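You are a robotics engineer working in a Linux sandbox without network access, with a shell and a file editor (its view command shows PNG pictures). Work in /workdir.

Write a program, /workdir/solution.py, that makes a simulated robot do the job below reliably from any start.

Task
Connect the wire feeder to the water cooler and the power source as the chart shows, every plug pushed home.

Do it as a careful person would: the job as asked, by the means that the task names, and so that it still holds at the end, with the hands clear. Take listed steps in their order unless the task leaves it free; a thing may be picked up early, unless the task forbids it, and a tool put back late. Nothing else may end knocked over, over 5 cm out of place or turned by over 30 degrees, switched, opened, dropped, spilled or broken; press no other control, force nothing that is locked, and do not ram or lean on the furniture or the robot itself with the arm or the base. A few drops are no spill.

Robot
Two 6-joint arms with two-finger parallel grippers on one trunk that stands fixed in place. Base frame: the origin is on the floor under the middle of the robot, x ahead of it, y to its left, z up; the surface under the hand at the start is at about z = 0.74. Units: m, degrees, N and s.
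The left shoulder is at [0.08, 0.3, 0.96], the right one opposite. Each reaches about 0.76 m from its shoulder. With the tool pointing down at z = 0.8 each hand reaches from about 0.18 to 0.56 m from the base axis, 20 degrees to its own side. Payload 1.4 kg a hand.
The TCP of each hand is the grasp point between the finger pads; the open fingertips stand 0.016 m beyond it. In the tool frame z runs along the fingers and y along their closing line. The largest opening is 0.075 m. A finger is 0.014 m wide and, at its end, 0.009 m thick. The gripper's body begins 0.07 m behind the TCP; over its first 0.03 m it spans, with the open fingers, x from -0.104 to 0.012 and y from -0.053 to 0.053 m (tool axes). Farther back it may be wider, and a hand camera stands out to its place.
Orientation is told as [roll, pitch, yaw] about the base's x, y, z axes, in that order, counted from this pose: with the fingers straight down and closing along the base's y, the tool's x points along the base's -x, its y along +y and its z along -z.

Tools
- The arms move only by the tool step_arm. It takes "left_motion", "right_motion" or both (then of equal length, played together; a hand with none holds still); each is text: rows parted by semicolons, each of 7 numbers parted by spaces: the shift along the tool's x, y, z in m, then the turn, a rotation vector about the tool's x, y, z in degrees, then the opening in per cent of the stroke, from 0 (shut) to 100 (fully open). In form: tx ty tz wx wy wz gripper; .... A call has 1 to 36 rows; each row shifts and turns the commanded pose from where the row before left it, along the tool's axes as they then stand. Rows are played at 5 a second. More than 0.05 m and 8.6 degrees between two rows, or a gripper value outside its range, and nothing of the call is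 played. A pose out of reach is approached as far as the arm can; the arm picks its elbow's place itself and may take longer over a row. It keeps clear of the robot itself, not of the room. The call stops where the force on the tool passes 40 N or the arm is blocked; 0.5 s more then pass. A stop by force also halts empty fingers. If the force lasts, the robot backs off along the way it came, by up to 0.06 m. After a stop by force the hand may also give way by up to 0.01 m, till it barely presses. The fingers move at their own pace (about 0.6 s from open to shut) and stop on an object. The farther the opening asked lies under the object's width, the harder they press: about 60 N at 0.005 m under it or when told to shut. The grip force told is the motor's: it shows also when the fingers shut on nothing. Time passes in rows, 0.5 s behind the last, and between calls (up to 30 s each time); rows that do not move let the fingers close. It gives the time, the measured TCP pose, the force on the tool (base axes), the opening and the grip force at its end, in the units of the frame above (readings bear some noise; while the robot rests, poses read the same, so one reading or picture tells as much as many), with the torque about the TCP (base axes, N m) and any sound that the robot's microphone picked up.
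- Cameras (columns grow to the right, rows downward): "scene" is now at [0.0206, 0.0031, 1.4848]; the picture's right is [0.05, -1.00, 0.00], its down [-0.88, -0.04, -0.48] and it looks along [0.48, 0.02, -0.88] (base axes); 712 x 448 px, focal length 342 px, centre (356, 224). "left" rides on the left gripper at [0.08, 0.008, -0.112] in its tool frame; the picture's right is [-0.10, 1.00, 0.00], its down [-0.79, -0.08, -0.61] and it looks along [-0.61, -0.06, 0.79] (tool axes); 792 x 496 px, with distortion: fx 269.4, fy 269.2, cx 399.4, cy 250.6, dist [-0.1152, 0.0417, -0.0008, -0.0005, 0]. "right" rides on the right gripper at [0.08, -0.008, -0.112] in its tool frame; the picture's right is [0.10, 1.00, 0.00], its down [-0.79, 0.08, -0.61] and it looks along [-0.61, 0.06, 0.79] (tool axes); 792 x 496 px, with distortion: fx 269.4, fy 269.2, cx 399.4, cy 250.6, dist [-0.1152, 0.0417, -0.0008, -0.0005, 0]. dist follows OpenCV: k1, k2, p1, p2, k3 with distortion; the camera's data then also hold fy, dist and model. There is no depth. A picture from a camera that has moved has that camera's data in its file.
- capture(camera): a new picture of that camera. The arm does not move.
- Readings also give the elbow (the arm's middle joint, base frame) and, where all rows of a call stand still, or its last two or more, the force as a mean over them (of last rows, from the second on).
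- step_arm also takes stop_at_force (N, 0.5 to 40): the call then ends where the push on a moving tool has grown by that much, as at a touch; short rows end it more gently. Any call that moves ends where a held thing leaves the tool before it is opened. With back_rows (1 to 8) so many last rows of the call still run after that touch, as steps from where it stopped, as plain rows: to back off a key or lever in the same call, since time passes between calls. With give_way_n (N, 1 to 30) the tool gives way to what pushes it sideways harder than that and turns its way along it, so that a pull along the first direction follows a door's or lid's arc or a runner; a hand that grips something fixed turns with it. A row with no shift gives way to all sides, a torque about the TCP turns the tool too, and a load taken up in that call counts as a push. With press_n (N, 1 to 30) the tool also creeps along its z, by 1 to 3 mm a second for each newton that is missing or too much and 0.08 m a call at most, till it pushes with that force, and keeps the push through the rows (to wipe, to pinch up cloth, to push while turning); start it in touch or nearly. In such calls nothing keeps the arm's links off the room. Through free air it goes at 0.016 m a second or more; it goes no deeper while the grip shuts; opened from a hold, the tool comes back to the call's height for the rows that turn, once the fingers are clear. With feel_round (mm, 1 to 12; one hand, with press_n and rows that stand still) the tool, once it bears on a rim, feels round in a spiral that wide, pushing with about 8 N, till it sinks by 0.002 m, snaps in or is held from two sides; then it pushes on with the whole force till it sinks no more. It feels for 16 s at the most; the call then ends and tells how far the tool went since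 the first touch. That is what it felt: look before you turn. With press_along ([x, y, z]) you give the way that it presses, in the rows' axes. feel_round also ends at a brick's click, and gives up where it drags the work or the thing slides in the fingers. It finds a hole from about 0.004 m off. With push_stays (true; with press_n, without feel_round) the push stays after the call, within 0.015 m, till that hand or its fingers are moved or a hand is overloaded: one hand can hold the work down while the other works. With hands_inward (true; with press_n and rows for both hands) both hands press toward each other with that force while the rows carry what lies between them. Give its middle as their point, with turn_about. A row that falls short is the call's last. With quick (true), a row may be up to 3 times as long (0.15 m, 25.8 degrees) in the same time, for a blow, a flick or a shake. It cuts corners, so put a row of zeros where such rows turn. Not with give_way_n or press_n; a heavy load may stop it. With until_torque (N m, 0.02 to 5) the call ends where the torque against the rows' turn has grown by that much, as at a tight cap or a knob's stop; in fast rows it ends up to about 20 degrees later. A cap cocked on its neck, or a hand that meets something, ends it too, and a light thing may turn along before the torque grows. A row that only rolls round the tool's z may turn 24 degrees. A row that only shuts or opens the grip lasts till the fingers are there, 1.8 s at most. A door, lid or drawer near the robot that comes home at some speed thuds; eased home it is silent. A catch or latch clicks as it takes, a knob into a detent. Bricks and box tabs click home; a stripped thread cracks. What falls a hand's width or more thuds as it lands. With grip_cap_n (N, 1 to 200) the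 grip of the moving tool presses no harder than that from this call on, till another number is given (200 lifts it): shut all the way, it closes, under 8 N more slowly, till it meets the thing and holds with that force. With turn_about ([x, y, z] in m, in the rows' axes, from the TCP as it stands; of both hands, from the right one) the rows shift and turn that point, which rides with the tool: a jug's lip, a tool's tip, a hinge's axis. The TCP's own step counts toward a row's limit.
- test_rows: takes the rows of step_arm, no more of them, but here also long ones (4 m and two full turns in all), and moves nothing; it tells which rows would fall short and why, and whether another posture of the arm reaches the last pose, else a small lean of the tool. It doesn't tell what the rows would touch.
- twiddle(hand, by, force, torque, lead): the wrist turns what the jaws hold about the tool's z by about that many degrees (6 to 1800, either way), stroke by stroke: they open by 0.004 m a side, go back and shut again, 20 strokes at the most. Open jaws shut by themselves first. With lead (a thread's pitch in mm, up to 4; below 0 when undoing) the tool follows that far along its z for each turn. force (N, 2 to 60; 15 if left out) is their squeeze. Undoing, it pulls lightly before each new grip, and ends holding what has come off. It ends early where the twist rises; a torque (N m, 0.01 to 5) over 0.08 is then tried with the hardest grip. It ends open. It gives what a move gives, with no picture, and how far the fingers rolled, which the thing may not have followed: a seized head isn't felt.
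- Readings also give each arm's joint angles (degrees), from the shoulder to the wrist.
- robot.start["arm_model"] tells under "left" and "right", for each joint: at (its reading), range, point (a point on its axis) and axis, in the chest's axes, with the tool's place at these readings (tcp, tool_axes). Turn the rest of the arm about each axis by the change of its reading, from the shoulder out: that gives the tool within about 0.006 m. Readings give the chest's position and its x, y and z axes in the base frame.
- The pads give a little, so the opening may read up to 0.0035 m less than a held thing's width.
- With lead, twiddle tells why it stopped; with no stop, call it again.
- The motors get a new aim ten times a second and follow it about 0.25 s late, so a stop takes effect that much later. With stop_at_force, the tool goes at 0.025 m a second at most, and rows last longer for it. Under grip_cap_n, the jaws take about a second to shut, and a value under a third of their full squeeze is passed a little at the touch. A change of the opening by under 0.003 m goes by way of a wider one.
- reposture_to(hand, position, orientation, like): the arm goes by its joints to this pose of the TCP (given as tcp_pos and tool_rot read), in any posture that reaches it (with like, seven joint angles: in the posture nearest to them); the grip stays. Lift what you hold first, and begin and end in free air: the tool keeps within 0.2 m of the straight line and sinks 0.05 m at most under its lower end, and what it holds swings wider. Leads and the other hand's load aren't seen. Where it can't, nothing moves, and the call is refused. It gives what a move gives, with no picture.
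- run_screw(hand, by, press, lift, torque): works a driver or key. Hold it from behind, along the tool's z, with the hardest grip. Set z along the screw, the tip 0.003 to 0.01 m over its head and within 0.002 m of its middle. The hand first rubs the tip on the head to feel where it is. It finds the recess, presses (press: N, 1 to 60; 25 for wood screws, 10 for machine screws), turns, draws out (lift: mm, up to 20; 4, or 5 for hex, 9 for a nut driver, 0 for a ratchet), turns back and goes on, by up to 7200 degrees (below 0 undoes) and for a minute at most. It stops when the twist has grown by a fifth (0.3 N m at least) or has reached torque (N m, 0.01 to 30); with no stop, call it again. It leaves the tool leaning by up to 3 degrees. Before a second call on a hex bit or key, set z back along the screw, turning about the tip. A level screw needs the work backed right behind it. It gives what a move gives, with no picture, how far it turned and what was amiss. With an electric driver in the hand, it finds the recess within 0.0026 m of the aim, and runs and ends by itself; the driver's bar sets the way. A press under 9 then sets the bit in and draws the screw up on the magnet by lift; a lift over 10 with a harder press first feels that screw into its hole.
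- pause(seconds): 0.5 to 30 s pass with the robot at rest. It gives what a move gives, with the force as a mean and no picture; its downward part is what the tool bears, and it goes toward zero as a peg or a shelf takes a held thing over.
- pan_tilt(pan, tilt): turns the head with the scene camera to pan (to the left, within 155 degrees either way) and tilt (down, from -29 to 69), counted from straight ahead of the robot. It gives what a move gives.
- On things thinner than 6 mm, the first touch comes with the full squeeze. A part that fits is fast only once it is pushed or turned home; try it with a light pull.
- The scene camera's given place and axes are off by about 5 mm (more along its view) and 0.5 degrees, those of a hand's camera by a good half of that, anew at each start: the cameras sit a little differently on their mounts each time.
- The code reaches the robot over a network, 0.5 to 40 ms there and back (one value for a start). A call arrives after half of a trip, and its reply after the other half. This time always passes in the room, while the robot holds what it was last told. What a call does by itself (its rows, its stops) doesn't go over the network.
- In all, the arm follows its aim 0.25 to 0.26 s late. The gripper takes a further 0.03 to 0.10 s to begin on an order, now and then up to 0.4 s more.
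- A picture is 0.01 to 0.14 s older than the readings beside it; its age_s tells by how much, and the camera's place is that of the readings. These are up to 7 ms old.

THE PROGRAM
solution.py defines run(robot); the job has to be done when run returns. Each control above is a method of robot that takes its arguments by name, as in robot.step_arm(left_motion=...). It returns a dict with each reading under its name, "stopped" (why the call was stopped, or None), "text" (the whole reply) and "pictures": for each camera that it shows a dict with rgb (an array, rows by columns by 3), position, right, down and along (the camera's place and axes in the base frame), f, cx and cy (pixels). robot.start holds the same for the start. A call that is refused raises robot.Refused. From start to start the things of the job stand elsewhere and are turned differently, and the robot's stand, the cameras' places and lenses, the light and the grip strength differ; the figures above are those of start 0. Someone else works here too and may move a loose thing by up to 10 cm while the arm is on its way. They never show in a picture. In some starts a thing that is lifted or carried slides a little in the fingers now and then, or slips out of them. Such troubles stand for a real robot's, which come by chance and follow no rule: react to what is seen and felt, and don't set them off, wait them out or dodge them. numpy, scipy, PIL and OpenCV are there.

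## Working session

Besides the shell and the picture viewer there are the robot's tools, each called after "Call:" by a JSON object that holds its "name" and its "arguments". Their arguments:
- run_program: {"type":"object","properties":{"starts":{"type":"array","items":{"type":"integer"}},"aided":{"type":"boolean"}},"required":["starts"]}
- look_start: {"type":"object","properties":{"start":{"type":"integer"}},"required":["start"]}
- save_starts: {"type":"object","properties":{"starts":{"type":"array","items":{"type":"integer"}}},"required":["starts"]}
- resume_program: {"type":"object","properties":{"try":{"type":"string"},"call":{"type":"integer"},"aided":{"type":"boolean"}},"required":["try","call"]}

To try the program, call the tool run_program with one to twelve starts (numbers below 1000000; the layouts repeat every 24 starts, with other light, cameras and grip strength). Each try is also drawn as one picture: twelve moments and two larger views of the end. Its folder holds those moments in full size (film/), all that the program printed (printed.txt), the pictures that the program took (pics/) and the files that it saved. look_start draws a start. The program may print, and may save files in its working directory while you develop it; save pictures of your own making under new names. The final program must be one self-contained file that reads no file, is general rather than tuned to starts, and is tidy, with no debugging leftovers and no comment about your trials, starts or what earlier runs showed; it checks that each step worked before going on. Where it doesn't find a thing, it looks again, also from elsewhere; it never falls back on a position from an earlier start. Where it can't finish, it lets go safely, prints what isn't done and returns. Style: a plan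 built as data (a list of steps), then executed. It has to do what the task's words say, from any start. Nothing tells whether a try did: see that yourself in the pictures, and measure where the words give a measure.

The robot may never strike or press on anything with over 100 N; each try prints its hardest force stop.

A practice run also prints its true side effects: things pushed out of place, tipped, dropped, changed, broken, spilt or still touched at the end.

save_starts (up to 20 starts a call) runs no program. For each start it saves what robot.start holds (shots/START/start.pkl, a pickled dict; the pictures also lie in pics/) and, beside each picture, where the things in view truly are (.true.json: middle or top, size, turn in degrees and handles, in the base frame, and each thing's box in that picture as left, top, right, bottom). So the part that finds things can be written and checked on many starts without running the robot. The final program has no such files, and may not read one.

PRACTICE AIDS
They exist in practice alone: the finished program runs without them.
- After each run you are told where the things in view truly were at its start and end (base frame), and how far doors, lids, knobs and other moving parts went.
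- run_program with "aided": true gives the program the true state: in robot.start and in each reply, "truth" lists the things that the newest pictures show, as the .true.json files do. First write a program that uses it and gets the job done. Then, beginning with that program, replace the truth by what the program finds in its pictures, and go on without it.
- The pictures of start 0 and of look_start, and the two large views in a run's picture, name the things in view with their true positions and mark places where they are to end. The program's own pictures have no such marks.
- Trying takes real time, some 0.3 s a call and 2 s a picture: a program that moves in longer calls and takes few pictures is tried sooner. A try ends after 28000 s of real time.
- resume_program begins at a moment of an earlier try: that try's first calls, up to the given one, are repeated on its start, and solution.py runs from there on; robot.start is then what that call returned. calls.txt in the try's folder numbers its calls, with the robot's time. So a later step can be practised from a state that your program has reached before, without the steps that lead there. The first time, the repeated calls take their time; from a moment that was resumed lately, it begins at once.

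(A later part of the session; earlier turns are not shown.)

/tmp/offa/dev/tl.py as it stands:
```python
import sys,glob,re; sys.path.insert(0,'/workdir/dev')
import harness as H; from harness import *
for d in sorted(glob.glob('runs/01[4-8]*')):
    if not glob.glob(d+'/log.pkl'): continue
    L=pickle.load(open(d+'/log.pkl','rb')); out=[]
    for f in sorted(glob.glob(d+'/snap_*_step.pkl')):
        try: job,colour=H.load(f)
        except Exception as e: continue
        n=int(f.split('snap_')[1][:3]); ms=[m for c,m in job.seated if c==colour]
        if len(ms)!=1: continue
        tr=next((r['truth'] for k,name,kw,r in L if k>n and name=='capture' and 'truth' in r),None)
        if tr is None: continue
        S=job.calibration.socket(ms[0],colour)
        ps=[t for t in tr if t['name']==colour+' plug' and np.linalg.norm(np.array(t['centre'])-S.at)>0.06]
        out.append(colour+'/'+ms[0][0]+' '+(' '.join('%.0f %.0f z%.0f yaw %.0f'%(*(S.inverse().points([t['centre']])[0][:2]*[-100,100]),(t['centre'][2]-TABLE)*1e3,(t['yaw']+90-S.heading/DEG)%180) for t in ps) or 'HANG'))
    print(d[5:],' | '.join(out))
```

Call:
{"name": "run_program", "arguments": {"starts": [66,67,68,69,70,71,72,106]}}

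```text
start 66: the program ran to its end; ended at 1229 s after 611 calls; force stops 5, the hardest at 40 N; side effects: hook blue lead is still touched; picture: runs/039_start66/film.png
truly, at the start (base frame, m): blue hose middle [0.464, 0.143, 0.746]; blue plug middle [0.525, 0.383, 0.749], turned 162.0 degrees; blue plug middle [0.407, -0.098, 0.749], turned -14.0 degrees; red hose middle [0.356, -0.016, 0.746]; red plug middle [0.355, 0.232, 0.749], turned 176.0 degrees; red plug middle [0.357, -0.264, 0.749], turned 179.0 degrees; green hose middle [0.385, -0.148, 0.746]; green plug middle [0.371, 0.1, 0.749], turned 179.0 degrees; green plug middle [0.4, -0.396, 0.749], turned -178.0 degrees; grey lead middle [0.295, -0.125, 0.746]; grey plug middle [0.271, 0.125, 0.752], turned -174.0 degrees; grey plug middle [0.321, -0.374, 0.752], turned 6.0 degrees; black lead middle [0.242, -0.037, 0.748]; black plug middle [0.247, 0.224, 0.753], turned -1.0 degrees; black plug middle [0.237, -0.298, 0.753], turned 179.0 degrees; water cooler middle [0.61, 0.2, 0.861], turned -90.0 degrees
truly, at the end (base frame, m): blue hose middle [0.367, -0.143, 1.136]; blue plug middle [0.426, -0.235, 1.012], turned -158.0 degrees; blue plug middle [0.464, -0.134, 1.129], turned -139.0 degrees; red hose middle [0.316, 0.13, 0.746]; red plug middle [0.34, -0.117, 0.749], turned -173.0 degrees; green hose middle [0.35, -0.175, 0.792]; green plug middle [0.476, -0.065, 0.794], turned 91.0 degrees; green plug middle [0.472, -0.292, 0.795], turned -94.0 degrees; grey lead middle [0.342, -0.234, 0.846]; grey plug middle [0.471, -0.12, 0.855], turned 91.0 degrees; grey plug middle [0.462, -0.353, 0.855], turned -96.0 degrees; black lead middle [0.33, -0.289, 0.782]; black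 plug middle [0.469, -0.175, 0.794], turned 91.0 degrees; black plug middle [0.456, -0.415, 0.794], turned 87.0 degrees; power source middle [0.624, -0.365, 0.871], turned -94.0 degrees
TIMEOUT
seated 6 missing ? setbacks 24 real 2799 cpu 369

start 67: the program ran to its end; ended at 1099 s after 604 calls; force stops 0; side effects: none; picture: runs/039_start67/film.png
truly, at the start (base frame, m): blue hose middle [0.488, 0.329, 0.746]; blue plug middle [0.538, 0.572, 0.749], turned -12.0 degrees; blue plug middle [0.439, 0.086, 0.749], turned 168.0 degrees; red hose middle [0.342, 0.164, 0.746]; red plug middle [0.329, 0.412, 0.749], turned -180.0 degrees; red plug middle [0.356, -0.083, 0.749], turned -179.0 degrees; green hose middle [0.379, -0.049, 0.746]; green plug middle [0.357, 0.199, 0.749], turned -176.0 degrees; green plug middle [0.4, -0.296, 0.749], turned -179.0 degrees; grey lead middle [0.306, 0.008, 0.746]; grey plug middle [0.284, 0.258, 0.752], turned -174.0 degrees; grey plug middle [0.332, -0.241, 0.752], turned 6.0 degrees; black lead middle [0.246, 0.097, 0.748]; black plug middle [0.261, 0.358, 0.753], turned -4.0 degrees; black plug middle [0.23, -0.164, 0.753], turned 177.0 degrees; power source middle [0.656, -0.194, 0.871], turned -91.0 degrees
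truly, at the end (base frame, m): blue hose middle [0.351, 0.26, 0.786]; blue plug middle [0.455, 0.353, 0.794], turned 77.0 degrees; blue plug middle [0.501, 0.199, 0.795], turned 91.0 degrees; red hose middle [0.357, 0.188, 0.822]; red plug middle [0.466, 0.273, 0.795], turned 98.0 degrees; red plug middle [0.502, 0.144, 0.855], turned -87.0 degrees; green hose middle [0.378, -0.022, 0.794]; green plug middle [0.504, 0.089, 0.795], turned -89.0 degrees; green plug middle [0.5, -0.129, 0.794], turned 89.0 degrees; grey lead middle [0.372, -0.08, 0.843]; grey plug middle [0.5, 0.034, 0.854], turned 92.0 degrees; grey plug middle [0.494, -0.191, 0.855], turned -92.0 degrees; black lead middle [0.361, -0.136, 0.781]; black plug middle [0.499, -0.021, 0.794], turned 91.0 degrees; black plug middle [0.491, -0.253, 0.794], turned 87.0 degrees; water cooler middle [0.593, 0.331, 0.861], turned -82.0 degrees
seated 10 missing ? setbacks 7 real 2697 cpu 304

start 68: the program ran to its end; ended at 1093 s after 618 calls; force stops 0; side effects: hook blue lead a is still touched; picture: runs/039_start68/film.png
truly, at the start (base frame, m): blue hose middle [0.481, 0.151, 0.746]; blue plug middle [0.501, 0.398, 0.749], turned 175.0 degrees; blue plug middle [0.462, -0.097, 0.749], turned -4.0 degrees; red hose middle [0.35, 0.004, 0.746]; red plug middle [0.346, 0.252, 0.749], turned 178.0 degrees; red plug middle [0.353, -0.244, 0.749], turned 179.0 degrees; green hose middle [0.394, -0.159, 0.746]; green plug middle [0.378, 0.089, 0.749], turned -178.0 degrees; green plug middle [0.411, -0.407, 0.749], turned 180.0 degrees; grey lead middle [0.296, -0.103, 0.746]; grey plug middle [0.279, 0.147, 0.752], turned -176.0 degrees; grey plug middle [0.317, -0.353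, 0.752], turned 4.0 degrees; black lead middle [0.234, -0.071, 0.748]; black plug middle [0.232, 0.19, 0.753], turned 0.0 degrees; black plug middle [0.235, -0.332, 0.753], turned -179.0 degrees; water cooler middle [0.607, 0.186, 0.861], turned -88.0 degrees
truly, at the end (base frame, m): blue hose middle [0.331, 0.135, 0.803]; blue plug middle [0.437, 0.22, 0.798], turned -131.0 degrees; blue plug middle [0.476, 0.046, 0.795], turned 89.0 degrees; red hose middle [0.313, 0.112, 0.746]; red plug middle [0.296, 0.36, 0.749], turned 2.0 degrees; red plug middle [0.341, -0.134, 0.749], turned -172.0 degrees; green hose middle [0.36, -0.165, 0.791]; green plug middle [0.476, -0.065, 0.794], turned 89.0 degrees; green plug middle [0.494, -0.272, 0.795], turned -105.0 degrees; grey lead middle [0.348, -0.231, 0.84]; grey plug middle [0.47, -0.12, 0.854], turned 97.0 degrees; grey plug middle [0.476, -0.332, 0.854], turned -101.0 degrees; black lead middle [0.328, -0.272, 0.783]; black plug middle [0.469, -0.175, 0.794], turned 88.0 degrees; black plug middle [0.46, -0.392, 0.795], turned 79.0 degrees; water cooler middle [0.602, 0.178, 0.861], turned -83.0 degrees
TIMEOUT
seated 7 missing ? setbacks 3 real 2728 cpu 227

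start 69: the program ran to its end; ended at 989 s after 560 calls; force stops 0; side effects: none; picture: runs/039_start69/film.png
truly, at the start (base frame, m): blue hose middle [0.474, 0.052, 0.746]; blue plug middle [0.446, 0.298, 0.749], turned -175.0 degrees; blue plug middle [0.501, -0.195, 0.749], turned 6.0 degrees; red hose middle [0.398, 0.123, 0.746]; red plug middle [0.399, 0.371, 0.749], turned 1.0 degrees; red plug middle [0.4, -0.125, 0.749], turned -178.0 degrees; green hose middle [0.464, -0.22, 0.749]; green plug middle [0.505, 0.023, 0.749], turned 171.0 degrees; green plug middle [0.473, -0.467, 0.749], turned 8.0 degrees; grey lead middle [0.345, -0.191, 0.746]; grey plug middle [0.324, 0.06, 0.752], turned -175.0 degrees; grey plug middle [0.369, -0.441, 0.752], turned 5.0 degrees; black lead middle [0.297, -0.028, 0.748]; black plug middle [0.295, 0.233, 0.753], turned 0.0 degrees; black plug middle [0.299, -0.289, 0.753], turned -179.0 degrees; water cooler middle [0.644, 0.187, 0.861], turned -90.0 degrees
truly, at the end (base frame, m): blue hose middle [0.391, 0.132, 0.784]; blue plug middle [0.51, 0.227, 0.794], turned 90.0 degrees; blue plug middle [0.524, 0.049, 0.795], turned -90.0 degrees; red hose middle [0.389, 0.064, 0.818]; red plug middle [0.51, 0.147, 0.795], turned 90.0 degrees; red plug middle [0.523, -0.006, 0.855], turned -90.0 degrees; green hose middle [0.405, -0.174, 0.796]; green plug middle [0.522, -0.061, 0.795], turned -91.0 degrees; green plug middle [0.536, -0.275, 0.795], turned 91.0 degrees; grey lead middle [0.399, -0.233, 0.84]; grey plug middle [0.514, -0.116, 0.854], turned 89.0 degrees; grey plug middle [0.532, -0.337, 0.854], turned -74.0 degrees; black lead middle [0.388, -0.288, 0.785]; black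 plug middle [0.512, -0.171, 0.794], turned 89.0 degrees; black plug middle [0.532, -0.399, 0.794], turned 88.0 degrees
seated 10 missing ? setbacks 1 real 2326 cpu 240

start 70: the program ran to its end; ended at 1022 s after 494 calls; force stops 5, the hardest at 53 N; side effects: hook red lead a is still touched; hook red lead b is still touched; hook black lead b is still touched; hook black lead is still touched; picture: runs/039_start70/film.png
truly, at the start (base frame, m): blue hose middle [0.388, 0.17, 0.747]; blue plug middle [0.354, 0.416, 0.749], turned -170.0 degrees; blue plug middle [0.407, -0.077, 0.749], turned 0.0 degrees; red hose middle [0.309, 0.022, 0.747]; red plug middle [0.3, 0.27, 0.749], turned -175.0 degrees; red plug middle [0.309, -0.226, 0.749], turned -11.0 degrees; green hose middle [0.322, -0.115, 0.748]; green plug middle [0.365, 0.124, 0.75], turned -48.0 degrees; green plug middle [0.345, -0.36, 0.749], turned -169.0 degrees; grey lead middle [0.232, -0.089, 0.748]; grey plug middle [0.345, 0.134, 0.752], turned -32.0 degrees; grey plug middle [0.164, -0.328, 0.752], turned 174.0 degrees; black lead middle [0.301, 0.11, 0.757]; black plug middle [0.142, 0.317, 0.753], turned 36.0 degrees; black plug middle [0.448, -0.105, 0.755], turned -145.0 degrees; water cooler middle [0.554, 0.294, 0.861], turned -91.0 degrees
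truly, at the end (base frame, m): blue hose middle [0.318, 0.236, 0.789]; blue plug middle [0.419, 0.336, 0.794], turned 89.0 degrees; blue plug middle [0.466, 0.155, 0.795], turned -93.0 degrees; red hose middle [0.264, -0.189, 1.18]; red plug middle [0.296, -0.116, 1.407], turned -44.0 degrees; red plug middle [0.253, -0.216, 0.95], turned 138.0 degrees; green hose middle [0.326, -0.059, 0.781]; green plug middle [0.458, 0.045, 0.794], turned 85.0 degrees; green plug middle [0.439, -0.179, 0.794], turned 80.0 degrees; grey lead middle [0.315, -0.117, 0.843]; grey plug middle [0.448, -0.009, 0.854], turned 86.0 degrees; grey plug middle [0.43, -0.241, 0.855], turned -93.0 degrees; black plug middle [0.147, -0.047, 0.766], turned -94.0 degrees; power source middle [0.592, -0.252, 0.871], turned -94.0 degrees
TIMEOUT
seated 6 missing ? setbacks 16 real 2781 cpu 292

start 71: the program ran to its end; ended at 975 s after 560 calls; force stops 0; side effects: none; picture: runs/039_start71/film.png
truly, at the start (base frame, m): blue hose middle [0.522, 0.107, 0.746]; blue plug middle [0.564, 0.352, 0.749], turned 170.0 degrees; blue plug middle [0.482, -0.138, 0.749], turned -9.0 degrees; red hose middle [0.396, 0.079, 0.746]; red plug middle [0.425, 0.325, 0.749], turned 168.0 degrees; red plug middle [0.366, -0.168, 0.749], turned 172.0 degrees; green hose middle [0.447, -0.247, 0.746]; green plug middle [0.435, 0.001, 0.749], turned -179.0 degrees; green plug middle [0.459, -0.495, 0.749], turned 179.0 degrees; grey lead middle [0.347, -0.172, 0.746]; grey plug middle [0.344, 0.079, 0.752], turned -179.0 degrees; grey plug middle [0.353, -0.423, 0.752], turned 1.0 degrees; black lead middle [0.309, -0.058, 0.748]; black plug middle [0.318, 0.203, 0.753], turned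 -2.0 degrees; black plug middle [0.301, -0.319, 0.753], turned 178.0 degrees; water cooler middle [0.66, 0.15, 0.861], turned -90.0 degrees
truly, at the end (base frame, m): blue hose middle [0.409, 0.096, 0.779]; blue plug middle [0.524, 0.187, 0.794], turned 93.0 degrees; blue plug middle [0.542, 0.01, 0.795], turned -92.0 degrees; red hose middle [0.404, 0.027, 0.817]; red plug middle [0.525, 0.107, 0.794], turned 90.0 degrees; red plug middle [0.538, -0.045, 0.855], turned -90.0 degrees; green hose middle [0.415, -0.209, 0.796]; green plug middle [0.535, -0.099, 0.795], turned -92.0 degrees; green plug middle [0.541, -0.325, 0.794], turned 82.0 degrees; grey lead middle [0.402, -0.264, 0.848]; grey plug middle [0.526, -0.154, 0.854], turned 87.0 degrees; grey plug middle [0.528, -0.386, 0.856], turned -100.0 degrees; black lead middle [0.386, -0.319, 0.786]; black plug middle [0.52, -0.209, 0.794], turned 87.0 degrees; black plug middle [0.518, -0.447, 0.794], turned 78.0 degrees
seated 10 missing ? setbacks 0 real 2345 cpu 234

start 72: the program ran to its end; ended at 1140 s after 659 calls; force stops 3, the hardest at 46 N; side effects: hook black lead a is still touched; picture: runs/039_start72/film.png
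truly, at the start (base frame, m): blue hose middle [0.382, 0.149, 0.746]; blue plug middle [0.384, 0.397, 0.749], turned 178.0 degrees; blue plug middle [0.381, -0.099, 0.749], turned 176.0 degrees; red hose middle [0.323, 0.195, 0.746]; red plug middle [0.347, 0.441, 0.749], turned 172.0 degrees; red plug middle [0.299, -0.052, 0.749], turned 173.0 degrees; green hose middle [0.328, -0.118, 0.746]; green plug middle [0.336, 0.13, 0.749], turned 177.0 degrees; green plug middle [0.32, -0.367, 0.749], turned 174.0 degrees; grey lead middle [0.246, -0.133, 0.746]; grey plug middle [0.244, 0.118, 0.752], turned -179.0 degrees; grey plug middle [0.252, -0.384, 0.752], turned 1.0 degrees; black lead middle [0.176, 0.014, 0.748]; black plug middle [0.179, 0.275, 0.753], turned -1.0 degrees; black plug middle [0.174, -0.247, 0.753], turned 180.0 degrees; water cooler middle [0.56, 0.3, 0.861], turned -90.0 degrees
truly, at the end (base frame, m): blue hose middle [0.372, 0.152, 0.746]; blue plug middle [0.378, 0.4, 0.749], turned -2.0 degrees; blue plug middle [0.381, -0.096, 0.749], turned -175.0 degrees; red hose middle [0.251, 0.272, 0.746]; red plug middle [0.249, 0.52, 0.749], turned 179.0 degrees; red plug middle [0.259, 0.024, 0.749], turned -176.0 degrees; green hose middle [0.35, -0.046, 0.782]; green plug middle [0.487, 0.048, 0.795], turned -91.0 degrees; green plug middle [0.461, -0.166, 0.794], turned 74.0 degrees; grey lead middle [0.335, -0.1, 0.846]; grey plug middle [0.483, -0.008, 0.856], turned -87.0 degrees; grey plug middle [0.438, -0.224, 0.855], turned 74.0 degrees; water cooler middle [0.56, 0.3, 0.861], turned -90.0 degrees; power source middle [0.596, -0.268, 0.871], turned -106.0 degrees
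TIMEOUT
seated 4 missing ? setbacks 19 real 2736 cpu 240

start 106: the program ran to its end; ended at 1104 s after 602 calls; force stops 0; side effects: none; picture: runs/039_start106/film.png
truly, at the start (base frame, m): blue hose middle [0.453, -0.247, 0.748]; blue plug middle [0.506, -0.005, 0.749], turned 168.0 degrees; blue plug middle [0.407, -0.491, 0.749], turned -11.0 degrees; red hose middle [0.351, -0.001, 0.749]; red plug middle [0.389, 0.243, 0.749], turned -3.0 degrees; red plug middle [0.272, -0.234, 0.753], turned 162.0 degrees; green hose middle [0.453, -0.166, 0.746]; green plug middle [0.425, 0.08, 0.749], turned 5.0 degrees; green plug middle [0.49, -0.412, 0.749], turned -173.0 degrees; grey lead middle [0.368, -0.087, 0.746]; grey plug middle [0.341, 0.162, 0.752], turned -178.0 degrees; grey plug middle [0.394, -0.336, 0.752], turned 0.0 degrees; black lead middle [0.291, -0.192, 0.748]; black plug middle [0.293, 0.069, 0.753], turned -179.0 degrees; black plug middle [0.29, -0.453, 0.753], turned -180.0 degrees; water cooler middle [0.66, 0.2, 0.861], turned -90.0 degrees
truly, at the end (base frame, m): blue hose middle [0.392, 0.144, 0.784]; blue plug middle [0.525, 0.24, 0.795], turned 90.0 degrees; blue plug middle [0.508, 0.042, 0.794], turned 91.0 degrees; red hose middle [0.39, 0.071, 0.813]; red plug middle [0.526, 0.16, 0.795], turned 92.0 degrees; red plug middle [0.507, -0.014, 0.855], turned -89.0 degrees; green hose middle [0.402, -0.183, 0.793]; green plug middle [0.507, -0.068, 0.794], turned 90.0 degrees; green plug middle [0.544, -0.286, 0.795], turned -97.0 degrees; grey lead middle [0.394, -0.241, 0.849]; grey plug middle [0.502, -0.123, 0.854], turned 91.0 degrees; grey plug middle [0.535, -0.348, 0.856], turned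 -97.0 degrees; black lead middle [0.382, -0.298, 0.784]; black plug middle [0.5, -0.179, 0.794], turned 90.0 degrees; black plug middle [0.531, -0.41, 0.794], turned 87.0 degrees
seated 10 missing ? setbacks 1 real 2670 cpu 238
```

```bash
cd /workdir; for s in 66 67 68 69 70 72 106; do echo "== $s"; grep -E '!!|\] ==' runs/039_start$s/log.txt | cut -c1-130; done
```

```text
== 66
[10 23s] == black real 45
[124 208s] == green real 527
[193 338s] !! Setback: the plug does not hang still
[214 396s] !! Setback: the plug has slid in the fingers
[243 454s] !! Setback: the plug keeps swinging
[290 542s] !! Setback: a move was stopped in row 5 (left hand): the force on the tool passed its limit at 40 N (the readings are f
[347 624s] == grey real 1563
[448 809s] == red real 1977
[462 838s] == blue real 2027
[470 860s] !! Setback: a move was stopped in row 22 (left hand): the force on the tool passed its limit at 40 N (the readings are 
[471 865s] !! Setback: a move was stopped in row 5 (left hand): the held thing left the tool; the commanded pose is now the measur
[471 865s] !! The blue lead has slipped, and the left hand gives it up.
[476 878s] !! Setback: it is not where it was seen
[480 889s] !! Setback: it is not where it was seen
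[484 899s] !! Setback: it is not where it was seen
[491 916s] !! Setback: the fingers did not close on it alone
[497 929s] !! Setback: it is not where it was seen
[501 940s] !! Setback: it is not where it was seen
[508 958s] !! Setback: the fingers did not close on it alone
[525 1009s] !! Setback: a move was stopped in row 9 (left hand): the force on the tool passed its limit at 40 N (the readings are 
[526 1015s] !! Setback: a move was stopped in row 5 (left hand): the force on the tool passed its limit at 40 N (the readings are 
[527 1020s] !! Setback: a move was stopped in row 8 (left hand): the force on the tool passed its limit at 40 N (the readings are 
[527 1020s] !! The blue lead is caught, and the left hand gives it up.
[532 1031s] !! Setback: it is not where it was seen
[539 1050s] !! Setback: the fingers did not close on it alone
[545 1064s] !! Setback: it is not where it was seen
[549 1075s] !! Setback: it is not where it was seen
[583 1155s] !! Setback: the hanging plug is out of reach
[610 1223s] !! Setback: the plug keeps swinging
== 67
[10 23s] == black real 55
[129 210s] == green real 571
[232 382s] == grey real 1002
[337 562s] == red real 1416
[351 590s] == blue real 1465
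[359 615s] !! Setback: a move was stopped in row 19 (left hand): the held thing left the tool; the commanded pose is now the measu
[359 615s] !! The blue lead has slipped, and the left hand gives it up.
[369 644s] !! Setback: there is no clear way
[369 644s] !! Setback: there is no clear way
[369 644s] !! Setback: there is no clear way
[369 644s] !! Setback: there is no clear way
[489 902s] == red real 2223
[496 918s] !! The red lead has slipped, and the left hand gives it up.
== 68
[10 24s] == black real 59
[118 205s] == green real 531
[216 372s] == grey real 994
[334 580s] == red real 1493
[348 609s] == blue real 1545
[469 847s] !! Setback: the plug did not find the socket
[522 940s] !! Setback: the plug did not find the socket
[617 1092s] !! Setback: the plug did not find the socket
== 69
[10 22s] == black real 55
[123 206s] == green real 555
[178 322s] !! Setback: the plug keeps swinging
[247 437s] == grey real 1111
[348 622s] == red real 1522
[362 651s] == blue real 1573
[463 822s] == red real 1950
== 70
[10 24s] == black real 56
[24 73s] !! Setback: a move was stopped in row 20 (right hand): the force on the tool passed its limit at 41 N (the readings are f
[25 77s] !! Setback: a move was stopped in row 6 (right hand): the force on the tool passed its limit at 53 N (the readings are fr
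[26 80s] !! Setback: a move was stopped in row 4 (right hand): the force on the tool passed its limit at 44 N (the readings are fr
[26 80s] !! The black lead is caught, and the right hand gives it up.
[36 110s] !! Setback: a move was stopped in row 36 (right hand): the arm was blocked; the commanded pose is now the measured one
[37 114s] !! Setback: a move was stopped in row 10 (right hand): the arm was blocked; the commanded pose is now the measured one
[38 118s] !! Setback: a move was stopped in row 9 (right hand): the force on the tool passed its limit at 40 N (the readings are f
[38 118s] !! The black lead is caught, and the right hand gives it up.
[47 145s] !! Setback: the black lead is not in view and in reach
[54 167s] !! Setback: the black lead is not in view and in reach
[61 188s] !! Setback: the black lead is not in view and in reach
[62 188s] == green real 473
[68 204s] !! Setback: a move was stopped in row 1 (right hand): the force on the tool passed its limit at 40 N (the readings are f
[179 388s] == grey real 1068
[217 477s] !! Setback: the plug does not hang where it should
[226 517s] !! Setback: the plug does not hang where it should
[243 563s] !! Setback: the plug does not hang still
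[265 624s] !! Setback: the fingers did not close on it alone
[342 746s] == red real 2028
[356 777s] == blue real 2106
[470 967s] == red real 2649
== 72
[10 24s] == black real 56
[22 63s] !! Setback: the black lead is not in view and in reach
[33 97s] !! Setback: a move was stopped in row 29 (left hand): the force on the tool passed its limit at 40 N (the readings are fr
[34 101s] !! Setback: a move was stopped in row 8 (left hand): the force on the tool passed its limit at 46 N (the readings are fr
[35 104s] !! Setback: a move was stopped in row 6 (left hand): the force on the tool passed its limit at 41 N (the readings are fr
[35 104s] !! The black lead is caught, and the left hand gives it up.
[45 135s] !! Setback: a move was stopped in row 34 (left hand): the arm was blocked; the commanded pose is now the measured one
[46 140s] !! Setback: a move was stopped in row 14 (left hand): the arm was blocked; the commanded pose is now the measured one
[47 145s] !! Setback: a move was stopped in row 15 (left hand): the arm was blocked; the commanded pose is now the measured one
[47 145s] !! The black lead is caught, and the left hand gives it up.
[56 171s] !! Setback: the black lead is not in view and in reach
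[63 193s] !! Setback: the black lead is not in view and in reach
[64 193s] == green real 452
[162 352s] == grey real 903
[284 562s] !! Setback: the plug did not find the socket
[287 564s] !! Setback: the plug has slid in the fingers
[397 729s] !! Setback: the plug did not find the socket
[400 731s] !! Setback: the plug has slid in the fingers
[441 795s] !! Setback: the fingers did not close on it alone
[542 962s] !! Setback: the plug did not click home
[545 964s] !! Setback: the plug has slid in the fingers
[636 1092s] == red real 2648
[643 1107s] !! The red lead has slipped, and the left hand gives it up.
[659 1140s] == blue real 2736
== 106
[10 24s] == red real 56
[29 80s] == black real 179
[162 303s] == green real 792
[262 478s] == grey real 1188
[304 577s] !! Setback: the plug does not hang where it should
[385 718s] == red real 1752
[399 744s] == blue real 1793
[500 920s] == red real 2219
```

```bash
cd /workdir && sed -n 1,45p runs/039_start70/log.txt | cut -c1-170; echo; sed -n 1,45p runs/039_start72/log.txt | cut -c1-170; cat dev/tl.py | head -30
```

```text
[9 24s] arms ['left', 'right'] mounted {'right', 'left'}
[10 24s] == black real 56
[17 53s] hold R 9/-5@-57 s166 flip l0 r0 m3 match 0.48 
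[19 60s] look right False drift [-0.  0. -0.] [0. 0. 0.] [-0.4  0.6  0.8  3.2 -0.9 -1. ]
[19 60s] aimed [0.3 4.3] -4.1 
[22 66s] shut 0.0094 F [0.7 0.9 6.6] tool err [0.8 5.4 3.9] [1.3 0.9 0.5]
[23 67s] hoist R
[23 67s] carry R 16/-5@-55 h54 dip-20 r75
[24 73s]    | stopped in row 20 (right hand): the force on the tool passed its limit at 41 N (the readings are from after the stop); t
[24 73s] !! Setback: a move was stopped in row 20 (right hand): the force on the tool passed its limit at 41 N (the readings are from after the stop); the commanded pose 
[24 73s] hoist R
[24 73s] carry R 13/-20@-40 h52 r60
[25 77s]    | stopped in row 6 (right hand): the force on the tool passed its limit at 53 N (the readings are from after the stop); th
[25 77s] !! Setback: a move was stopped in row 6 (right hand): the force on the tool passed its limit at 53 N (the readings are from after the stop); the commanded pose i
[25 77s] hoist R
[25 77s] carry R 15/-12@-40 h54 dip-20 r60
[26 80s]    | stopped in row 4 (right hand): the force on the tool passed its limit at 44 N (the readings are from after the stop); th
[26 80s] !! Setback: a move was stopped in row 4 (right hand): the force on the tool passed its limit at 44 N (the readings are from after the stop); the commanded pose i
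[26 80s] !! The black lead is caught, and the right hand gives it up.
[27 81s]    | heard: thud
[29 85s] hold R 7/-19@-60 s118 flip l-20 r0 m7 match 0.54 
[31 93s] aimed [ 0.1 -1.6] 4.2 
[34 99s] shut 0.0094 F [-1.3 -0.1  3.6] tool err [1.  1.6 0.1] [ 0.1  0.5 -0.2]
[35 100s] hoist R
[35 100s] carry R 11/-1@-10 h59 dip-20 r120
[36 110s]    | stopped in row 36 (right hand): the arm was blocked; the commanded pose is now the measured one
[36 110s] !! Setback: a move was stopped in row 36 (right hand): the arm was blocked; the commanded pose is now the measured one
[36 110s] hoist R
[36 110s] carry R 11/-5@-40 h57 r90
[37 114s]    | stopped in row 10 (right hand): the arm was blocked; the commanded pose is now the measured one
[37 114s] !! Setback: a move was stopped in row 10 (right hand): the arm was blocked; the commanded pose is now the measured one
[37 114s] hoist R
[37 114s] carry R 8/-1@-10 h57 r90
[38 118s]    | stopped in row 9 (right hand): the force on the tool passed its limit at 40 N (the readings are from after the stop); th
[38 118s] !! Setback: a move was stopped in row 9 (right hand): the force on the tool passed its limit at 40 N (the readings are from after the stop); the commanded pose 
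[38 118s] !! The black lead is caught, and the right hand gives it up.
[40 124s]    | heard: thud, thud
[47 145s] nohold []
[47 145s] !! Setback: the black lead is not in view and in reach
[54 167s] nohold [('-10/+17@-0', np.float64(-0.08), 7)]
[54 167s] !! Setback: the black lead is not in view and in reach
[61 188s] nohold []
[61 188s] !! Setback: the black lead is not in view and in reach
[62 188s] == green real 473
[63 188s] hold R 9/-41@-73 s28 l0 r0 m13 match 0.73 

[9 24s] arms ['left', 'right'] mounted {'right', 'left'}
[10 24s] == black real 56
[17 50s] nohold [('33/+28@99', np.float64(0.0), 16), ('31/-8@-81', np.float64(0.0), 15), ('31/+4@84', np.float64(0.0), 17), ('35/-33@-96', np.float64(0.0), 17)]
[19 56s] look left False drift [-0. -0. -0.] [0. 0. 0.] [-0.2  0.5  0.7 -0.4 -2.1  0.5]
[21 61s]    | stopped in row 9 (left hand): the force on the tool changed by as much as was asked; the commanded pose now lies on the 
[22 63s] !! Setback: the black lead is not in view and in reach
[25 67s] hold L 28/+24@89 s34 l0 r15 m9 match 0.78 
[27 75s] aimed [ 0.  -0.8] 0.5 
[30 80s] shut 0.025 F [0.1 1.  5.2] tool err [-0.9 -0.1  1. ] [-0.   0.4  0.1]
[31 81s] hoist L
[31 81s] carry L 28/-13@149 h70 dip-60 r120
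[33 97s]    | stopped in row 29 (left hand): the force on the tool passed its limit at 40 N (the readings are from after the stop); th
[33 97s] !! Setback: a move was stopped in row 29 (left hand): the force on the tool passed its limit at 40 N (the readings are from after the stop); the commanded pose i
[33 97s] hoist L
[33 97s] carry L 24/-1@74 h71 dip-75 r-150
[34 101s]    | stopped in row 8 (left hand): the force on the tool passed its limit at 46 N (the readings are from after the stop); the
[34 101s] !! Setback: a move was stopped in row 8 (left hand): the force on the tool passed its limit at 46 N (the readings are from after the stop); the commanded pose i
[34 101s] hoist L
[34 101s] carry L 24/-1@74 h71 dip-75 r-150
[35 104s]    | stopped in row 6 (left hand): the force on the tool passed its limit at 41 N (the readings are from after the stop); the
[35 104s] !! Setback: a move was stopped in row 6 (left hand): the force on the tool passed its limit at 41 N (the readings are from after the stop); the commanded pose i
[35 104s] !! The black lead is caught, and the left hand gives it up.
[36 106s]    | heard: thud
[38 108s] hold L 15/+21@52 s142 flip l-20 r0 m6 match 0.41 
[40 116s] aimed [0.  1.2] -2.4 
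[42 120s]    | stopped in row 9 (left hand): the force on the tool changed by as much as was asked; the commanded pose now lies on the 
[43 121s] shut 0.0096 F [-0.7  0.4  0. ] tool err [ 2.9 -0.5  9.8] [0.3 0.7 0.2]
[44 122s] hoist L
[44 122s] carry L 7/-17@-1 h55 r-90
[45 135s]    | stopped in row 34 (left hand): the arm was blocked; the commanded pose is now the measured one
[45 135s] !! Setback: a move was stopped in row 34 (left hand): the arm was blocked; the commanded pose is now the measured one
[45 135s] hoist L
[45 135s] carry L 11/-17@-1 h57 dip-20 r-105
[46 140s]    | stopped in row 14 (left hand): the arm was blocked; the commanded pose is now the measured one
[46 140s] !! Setback: a move was stopped in row 14 (left hand): the arm was blocked; the commanded pose is now the measured one
[46 140s] hoist L
[46 140s] carry L 12/-2@14 h57 dip-20 r-120
[47 145s]    | stopped in row 15 (left hand): the arm was blocked; the commanded pose is now the measured one
[47 145s] !! Setback: a move was stopped in row 15 (left hand): the arm was blocked; the commanded pose is now the measured one
[47 145s] !! The black lead is caught, and the left hand gives it up.
[49 150s]    | heard: thud
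[56 171s] nohold []
[56 171s] !! Setback: the black lead is not in view and in reach
[63 193s] nohold []
[63 193s] !! Setback: the black lead is not in view and in reach
"""tl.py run from to [colour]: log lines plus true places of a lead at each capture"""
import sys,pickle,re,numpy as np
run,a,b=sys.argv[1],int(sys.argv[2]),int(sys.argv[3]); col=sys.argv[4] if len(sys.argv)>4 else None; J='-j' in sys.argv
L={}
for l in open(f'/workdir/runs/{run}/log.txt'):
    m=re.match(r'\[(\d+) ',l)
    if m: L.setdefault(int(m[1]),[]).append(re.sub(' +',' ',l.rstrip())[:170])
for n,name,kw,r in pickle.load(open(f'/workdir/runs/{run}/log.pkl','rb')):
    if not a<=n<=b: continue
    if name=='capture' and col:
        for t in r.get('truth',[]):
            if t['name'].startswith(col) and not J: print('   ',n,t['name'][len(col)+1:],t['centre'],t.get('corners',''),t.get('tilt',''))
    if name=='step_arm' and J:
        for s in('left','right'):
            if s+'_motion' in kw: print('   ',n,s[0],kw[s+'_motion'].count(';')+1,np.round(r[s+'_tcp_pos'],3),np.round(r[s+'_joint angles']).astype(int),np.round(r[s+'_contact_force']),r[s+'_opening'])
    for l in L.get(n,[]): print(l)
```

View /workdir/runs/039_start72/film.png

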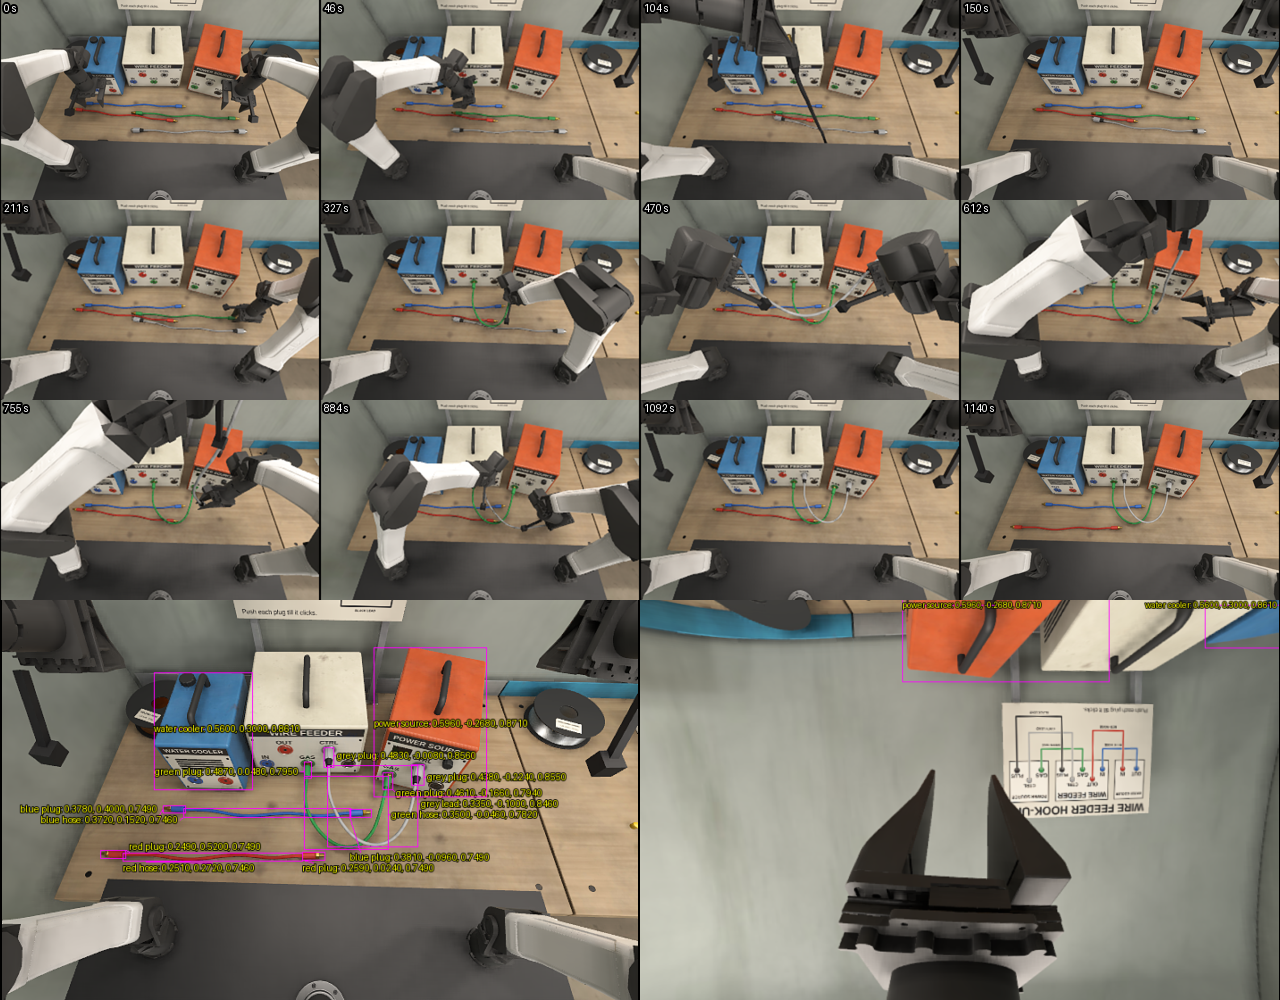

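```bash
cd /workdir && ls runs/039_start72/film runs/039_start70/film; ls runs/039_start72/pics | head -30; cd dev; python3 tl.py 039_start72 17 49 -j | cut -c1-150 | grep -v '!!\||'; cat mont.py | head -20
```

```text
runs/039_start70/film:
00_0s.png
01_49s.png
02_85s.png
03_147s.png
04_204s.png
05_305s.png
06_394s.png
07_555s.png
08_691s.png
09_777s.png
10_909s.png
11_1022s.png

runs/039_start72/film:
00_0s.png
01_46s.png
02_104s.png
03_150s.png
04_211s.png
05_327s.png
06_470s.png
07_612s.png
08_755s.png
09_884s.png
10_1092s.png
11_1140s.png
000_left.json
000_left.png
000_right.json
000_right.png
000_scene.json
000_scene.png
004_scene.json
004_scene.png
006_left.json
006_left.png
010_right.json
010_right.png
013_scene.json
013_scene.png
014_scene.json
014_scene.png
017_right.json
017_right.png
021_left.json
021_left.png
025_left.json
025_left.png
032_scene.json
032_scene.png
035_left.json
035_left.png
050_scene.json
050_scene.png
053_left.json
053_left.png
    17 l 14 [0.374 0.296 1.208] [  1 -15   0  78  62  91   0] [-1. -1. -2.] 0.075
[17 50s] nohold [('33/+28@99', np.float64(0.0), 16), ('31/-8@-81', np.float64(0.0), 15), ('31/+4@84', np.float64(0.0), 17), ('35/-33@-96', np.float64(
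    18 l 13 [0.204 0.162 0.817] [ 28  31   0 118  58  78  24] [-1.  1.  0.] 0.075
[19 56s] look left False drift [-0. -0. -0.] [0. 0. 0.] [-0.2 0.5 0.7 -0.4 -2.1 0.5]
    20 l 3 [0.182 0.163 0.792] [ 30  32   0 125  50  77  26] [-0.  1.  2.] 0.075
    21 l 9 [0.158 0.163 0.775] [ 32  35   0 128  45  75  28] [ 0. -0.  0.] 0.075
    22 l 10 [0.242 0.164 0.768] [ 25  47   0 106  57  79  21] [-4.  1.  4.] 0.075
    23 l 3 [0.26  0.162 0.805] [ 25  38   0 107  59  81  21] [ 0. -0. -1.] 0.075
    24 l 12 [0.374 0.299 1.21 ] [  0 -14   0  76  63  90   0] [-1.  0. -2.] 0.075
[25 67s] hold L 28/+24@89 s34 l0 r15 m9 match 0.78
    26 l 16 [0.231 0.274 0.822] [ -3   5   0 140  50  93  87] [-0.  0.  0.] 0.0392
[27 75s] aimed [ 0. -0.8] 0.5
    28 l 3 [0.222 0.279 0.793] [ -5  10   0 144  41  93  86] [ 0. -1.  2.] 0.0392
    29 l 8 [0.212 0.286 0.761] [ -7  16   0 148  31  94  84] [ 0.  1. 12.] 0.0391
    30 l 2 [0.212 0.286 0.76 ] [ -7  17   0 148  31  94  84] [0. 1. 5.] 0.025
[30 80s] shut 0.025 F [0.1 1. 5.2] tool err [-0.9 -0.1 1. ] [-0. 0.4 0.1]
    31 l 3 [0.23  0.276 0.821] [ -3   6   0 140  50  94  87] [-0.  1. -4.] 0.025
[31 81s] hoist L
[31 81s] carry L 28/-13@149 h70 dip-60 r120
    32 l 36 [0.399 0.033 1.102] [29 -1  0 95 32 72 30] [-0.  1. -3.] 0.025
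    33 l 31 [ 0.252 -0.076  1.281] [51  1  0 64 42 56 -6] [ 1. -2. -1.] 0.025
[33 97s] hoist L
[33 97s] carry L 24/-1@74 h71 dip-75 r-150
    34 l 11 [0.256 0.005 1.271] [40 -8  0 69 53 55  5] [-1.  0. -4.] 0.025
[34 101s] hoist L
[34 101s] carry L 24/-1@74 h71 dip-75 r-150
    35 l 11 [0.254 0.033 1.264] [ 37 -10   0  68  60  56   7] [-0. -2. -7.] 0.025
    36 l 2 [0.259 0.025 1.283] [ 37 -10   0  68  55  54   8] [-0. -1.  0.] 0.0394
    37 l 11 [0.375 0.297 1.207] [  0 -15   0  78  62  89   0] [-1.  1. -2.] 0.0394
[38 108s] hold L 15/+21@52 s142 flip l-20 r0 m6 match 0.41
    39 l 20 [0.353 0.261 0.825] [  28   13    0  136   28  112 -100] [ 1. -1.  0.] 0.0226
[40 116s] aimed [0. 1.2] -2.4
    41 l 3 [0.352 0.261 0.796] [  28   18    0  139   19  112 -102] [0. 0. 1.] 0.0226
    42 l 9 [0.35  0.256 0.769] [  30   25    0  140   12  113 -101] [ 0. -1. -1.] 0.0226
    43 l 2 [0.349 0.256 0.768] [  29   25    0  140   12  112 -101] [-1.  0.  0.] 0.0096
[43 121s] shut 0.0096 F [-0.7 0.4 0. ] tool err [ 2.9 -0.5 9.8] [0.3 0.7 0.2]
    44 l 3 [0.352 0.264 0.821] [  27   13    0  138   25  110 -103] [ 0.  0. -3.] 0.0096
[44 122s] hoist L
[44 122s] carry L 7/-17@-1 h55 r-90
    45 l 36 [ 0.306 -0.139  1.076] [ 60  10   0  89  32  72 -92] [-1.  4. -5.] 0.0096
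[45 135s] hoist L
[45 135s] carry L 11/-17@-1 h57 dip-20 r-105
    46 l 19 [ 0.349 -0.109  1.096] [ 52   2   0 106  10  67 -96] [-2.  2. -4.] 0.0096
[46 140s] hoist L
[46 140s] carry L 12/-2@14 h57 dip-20 r-120
    47 l 19 [ 0.371 -0.028  1.101] [ 42 -11   0 131 -19  63 -90] [-2.  2. -2.] 0.0096
    48 l 2 [ 0.374 -0.028  1.108] [ 42 -11   0 131 -21  63 -90] [-2.  1. -4.] 0.025
    49 l 18 [0.37  0.304 1.207] [ -2 -19   0  83  58  87   1] [-2. -0. -3.] 0.0247
import sys,pickle; sys.path.insert(0,'/workdir/dev')
from sol import *
tiles=[]
for n in map(int,sys.argv[1:]):
    class R: pass
    r=R(); r.start=pickle.load(open(f'/workdir/shots/{n}/start.pkl','rb')); job=Job(r); C=job.calibration; v=job.view('scene',r.start['pictures']['scene']); C.find_machines(v)
    F=C.panel('feeder'); s=0.0018
    yy,xx=np.meshgrid(np.arange(0.6,-0.6,-s),np.arange(0.02,-0.34,-s))
    p=F.points(np.stack([xx,yy,0*xx],-1).reshape(-1,3)).reshape(xx.shape+(3,)); p[...,2]=TABLE+0.006
    uv,_=v.project(p); im=cv2.remap(v.rgb,uv.astype(np.float32),None,cv2.INTER_CUBIC).clip(0,255).astype(np.uint8)
    cv2.putText(im,str(n),(5,25),0,0.8,(255,255,0),2); tiles.append(im)
while len(tiles)%2: tiles.append(0*tiles[0])
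cv2.imwrite('/workdir/dev/g.png',np.vstack([np.hstack(tiles[i:i+2]) for i in range(0,len(tiles),2)])[...,::-1])
```

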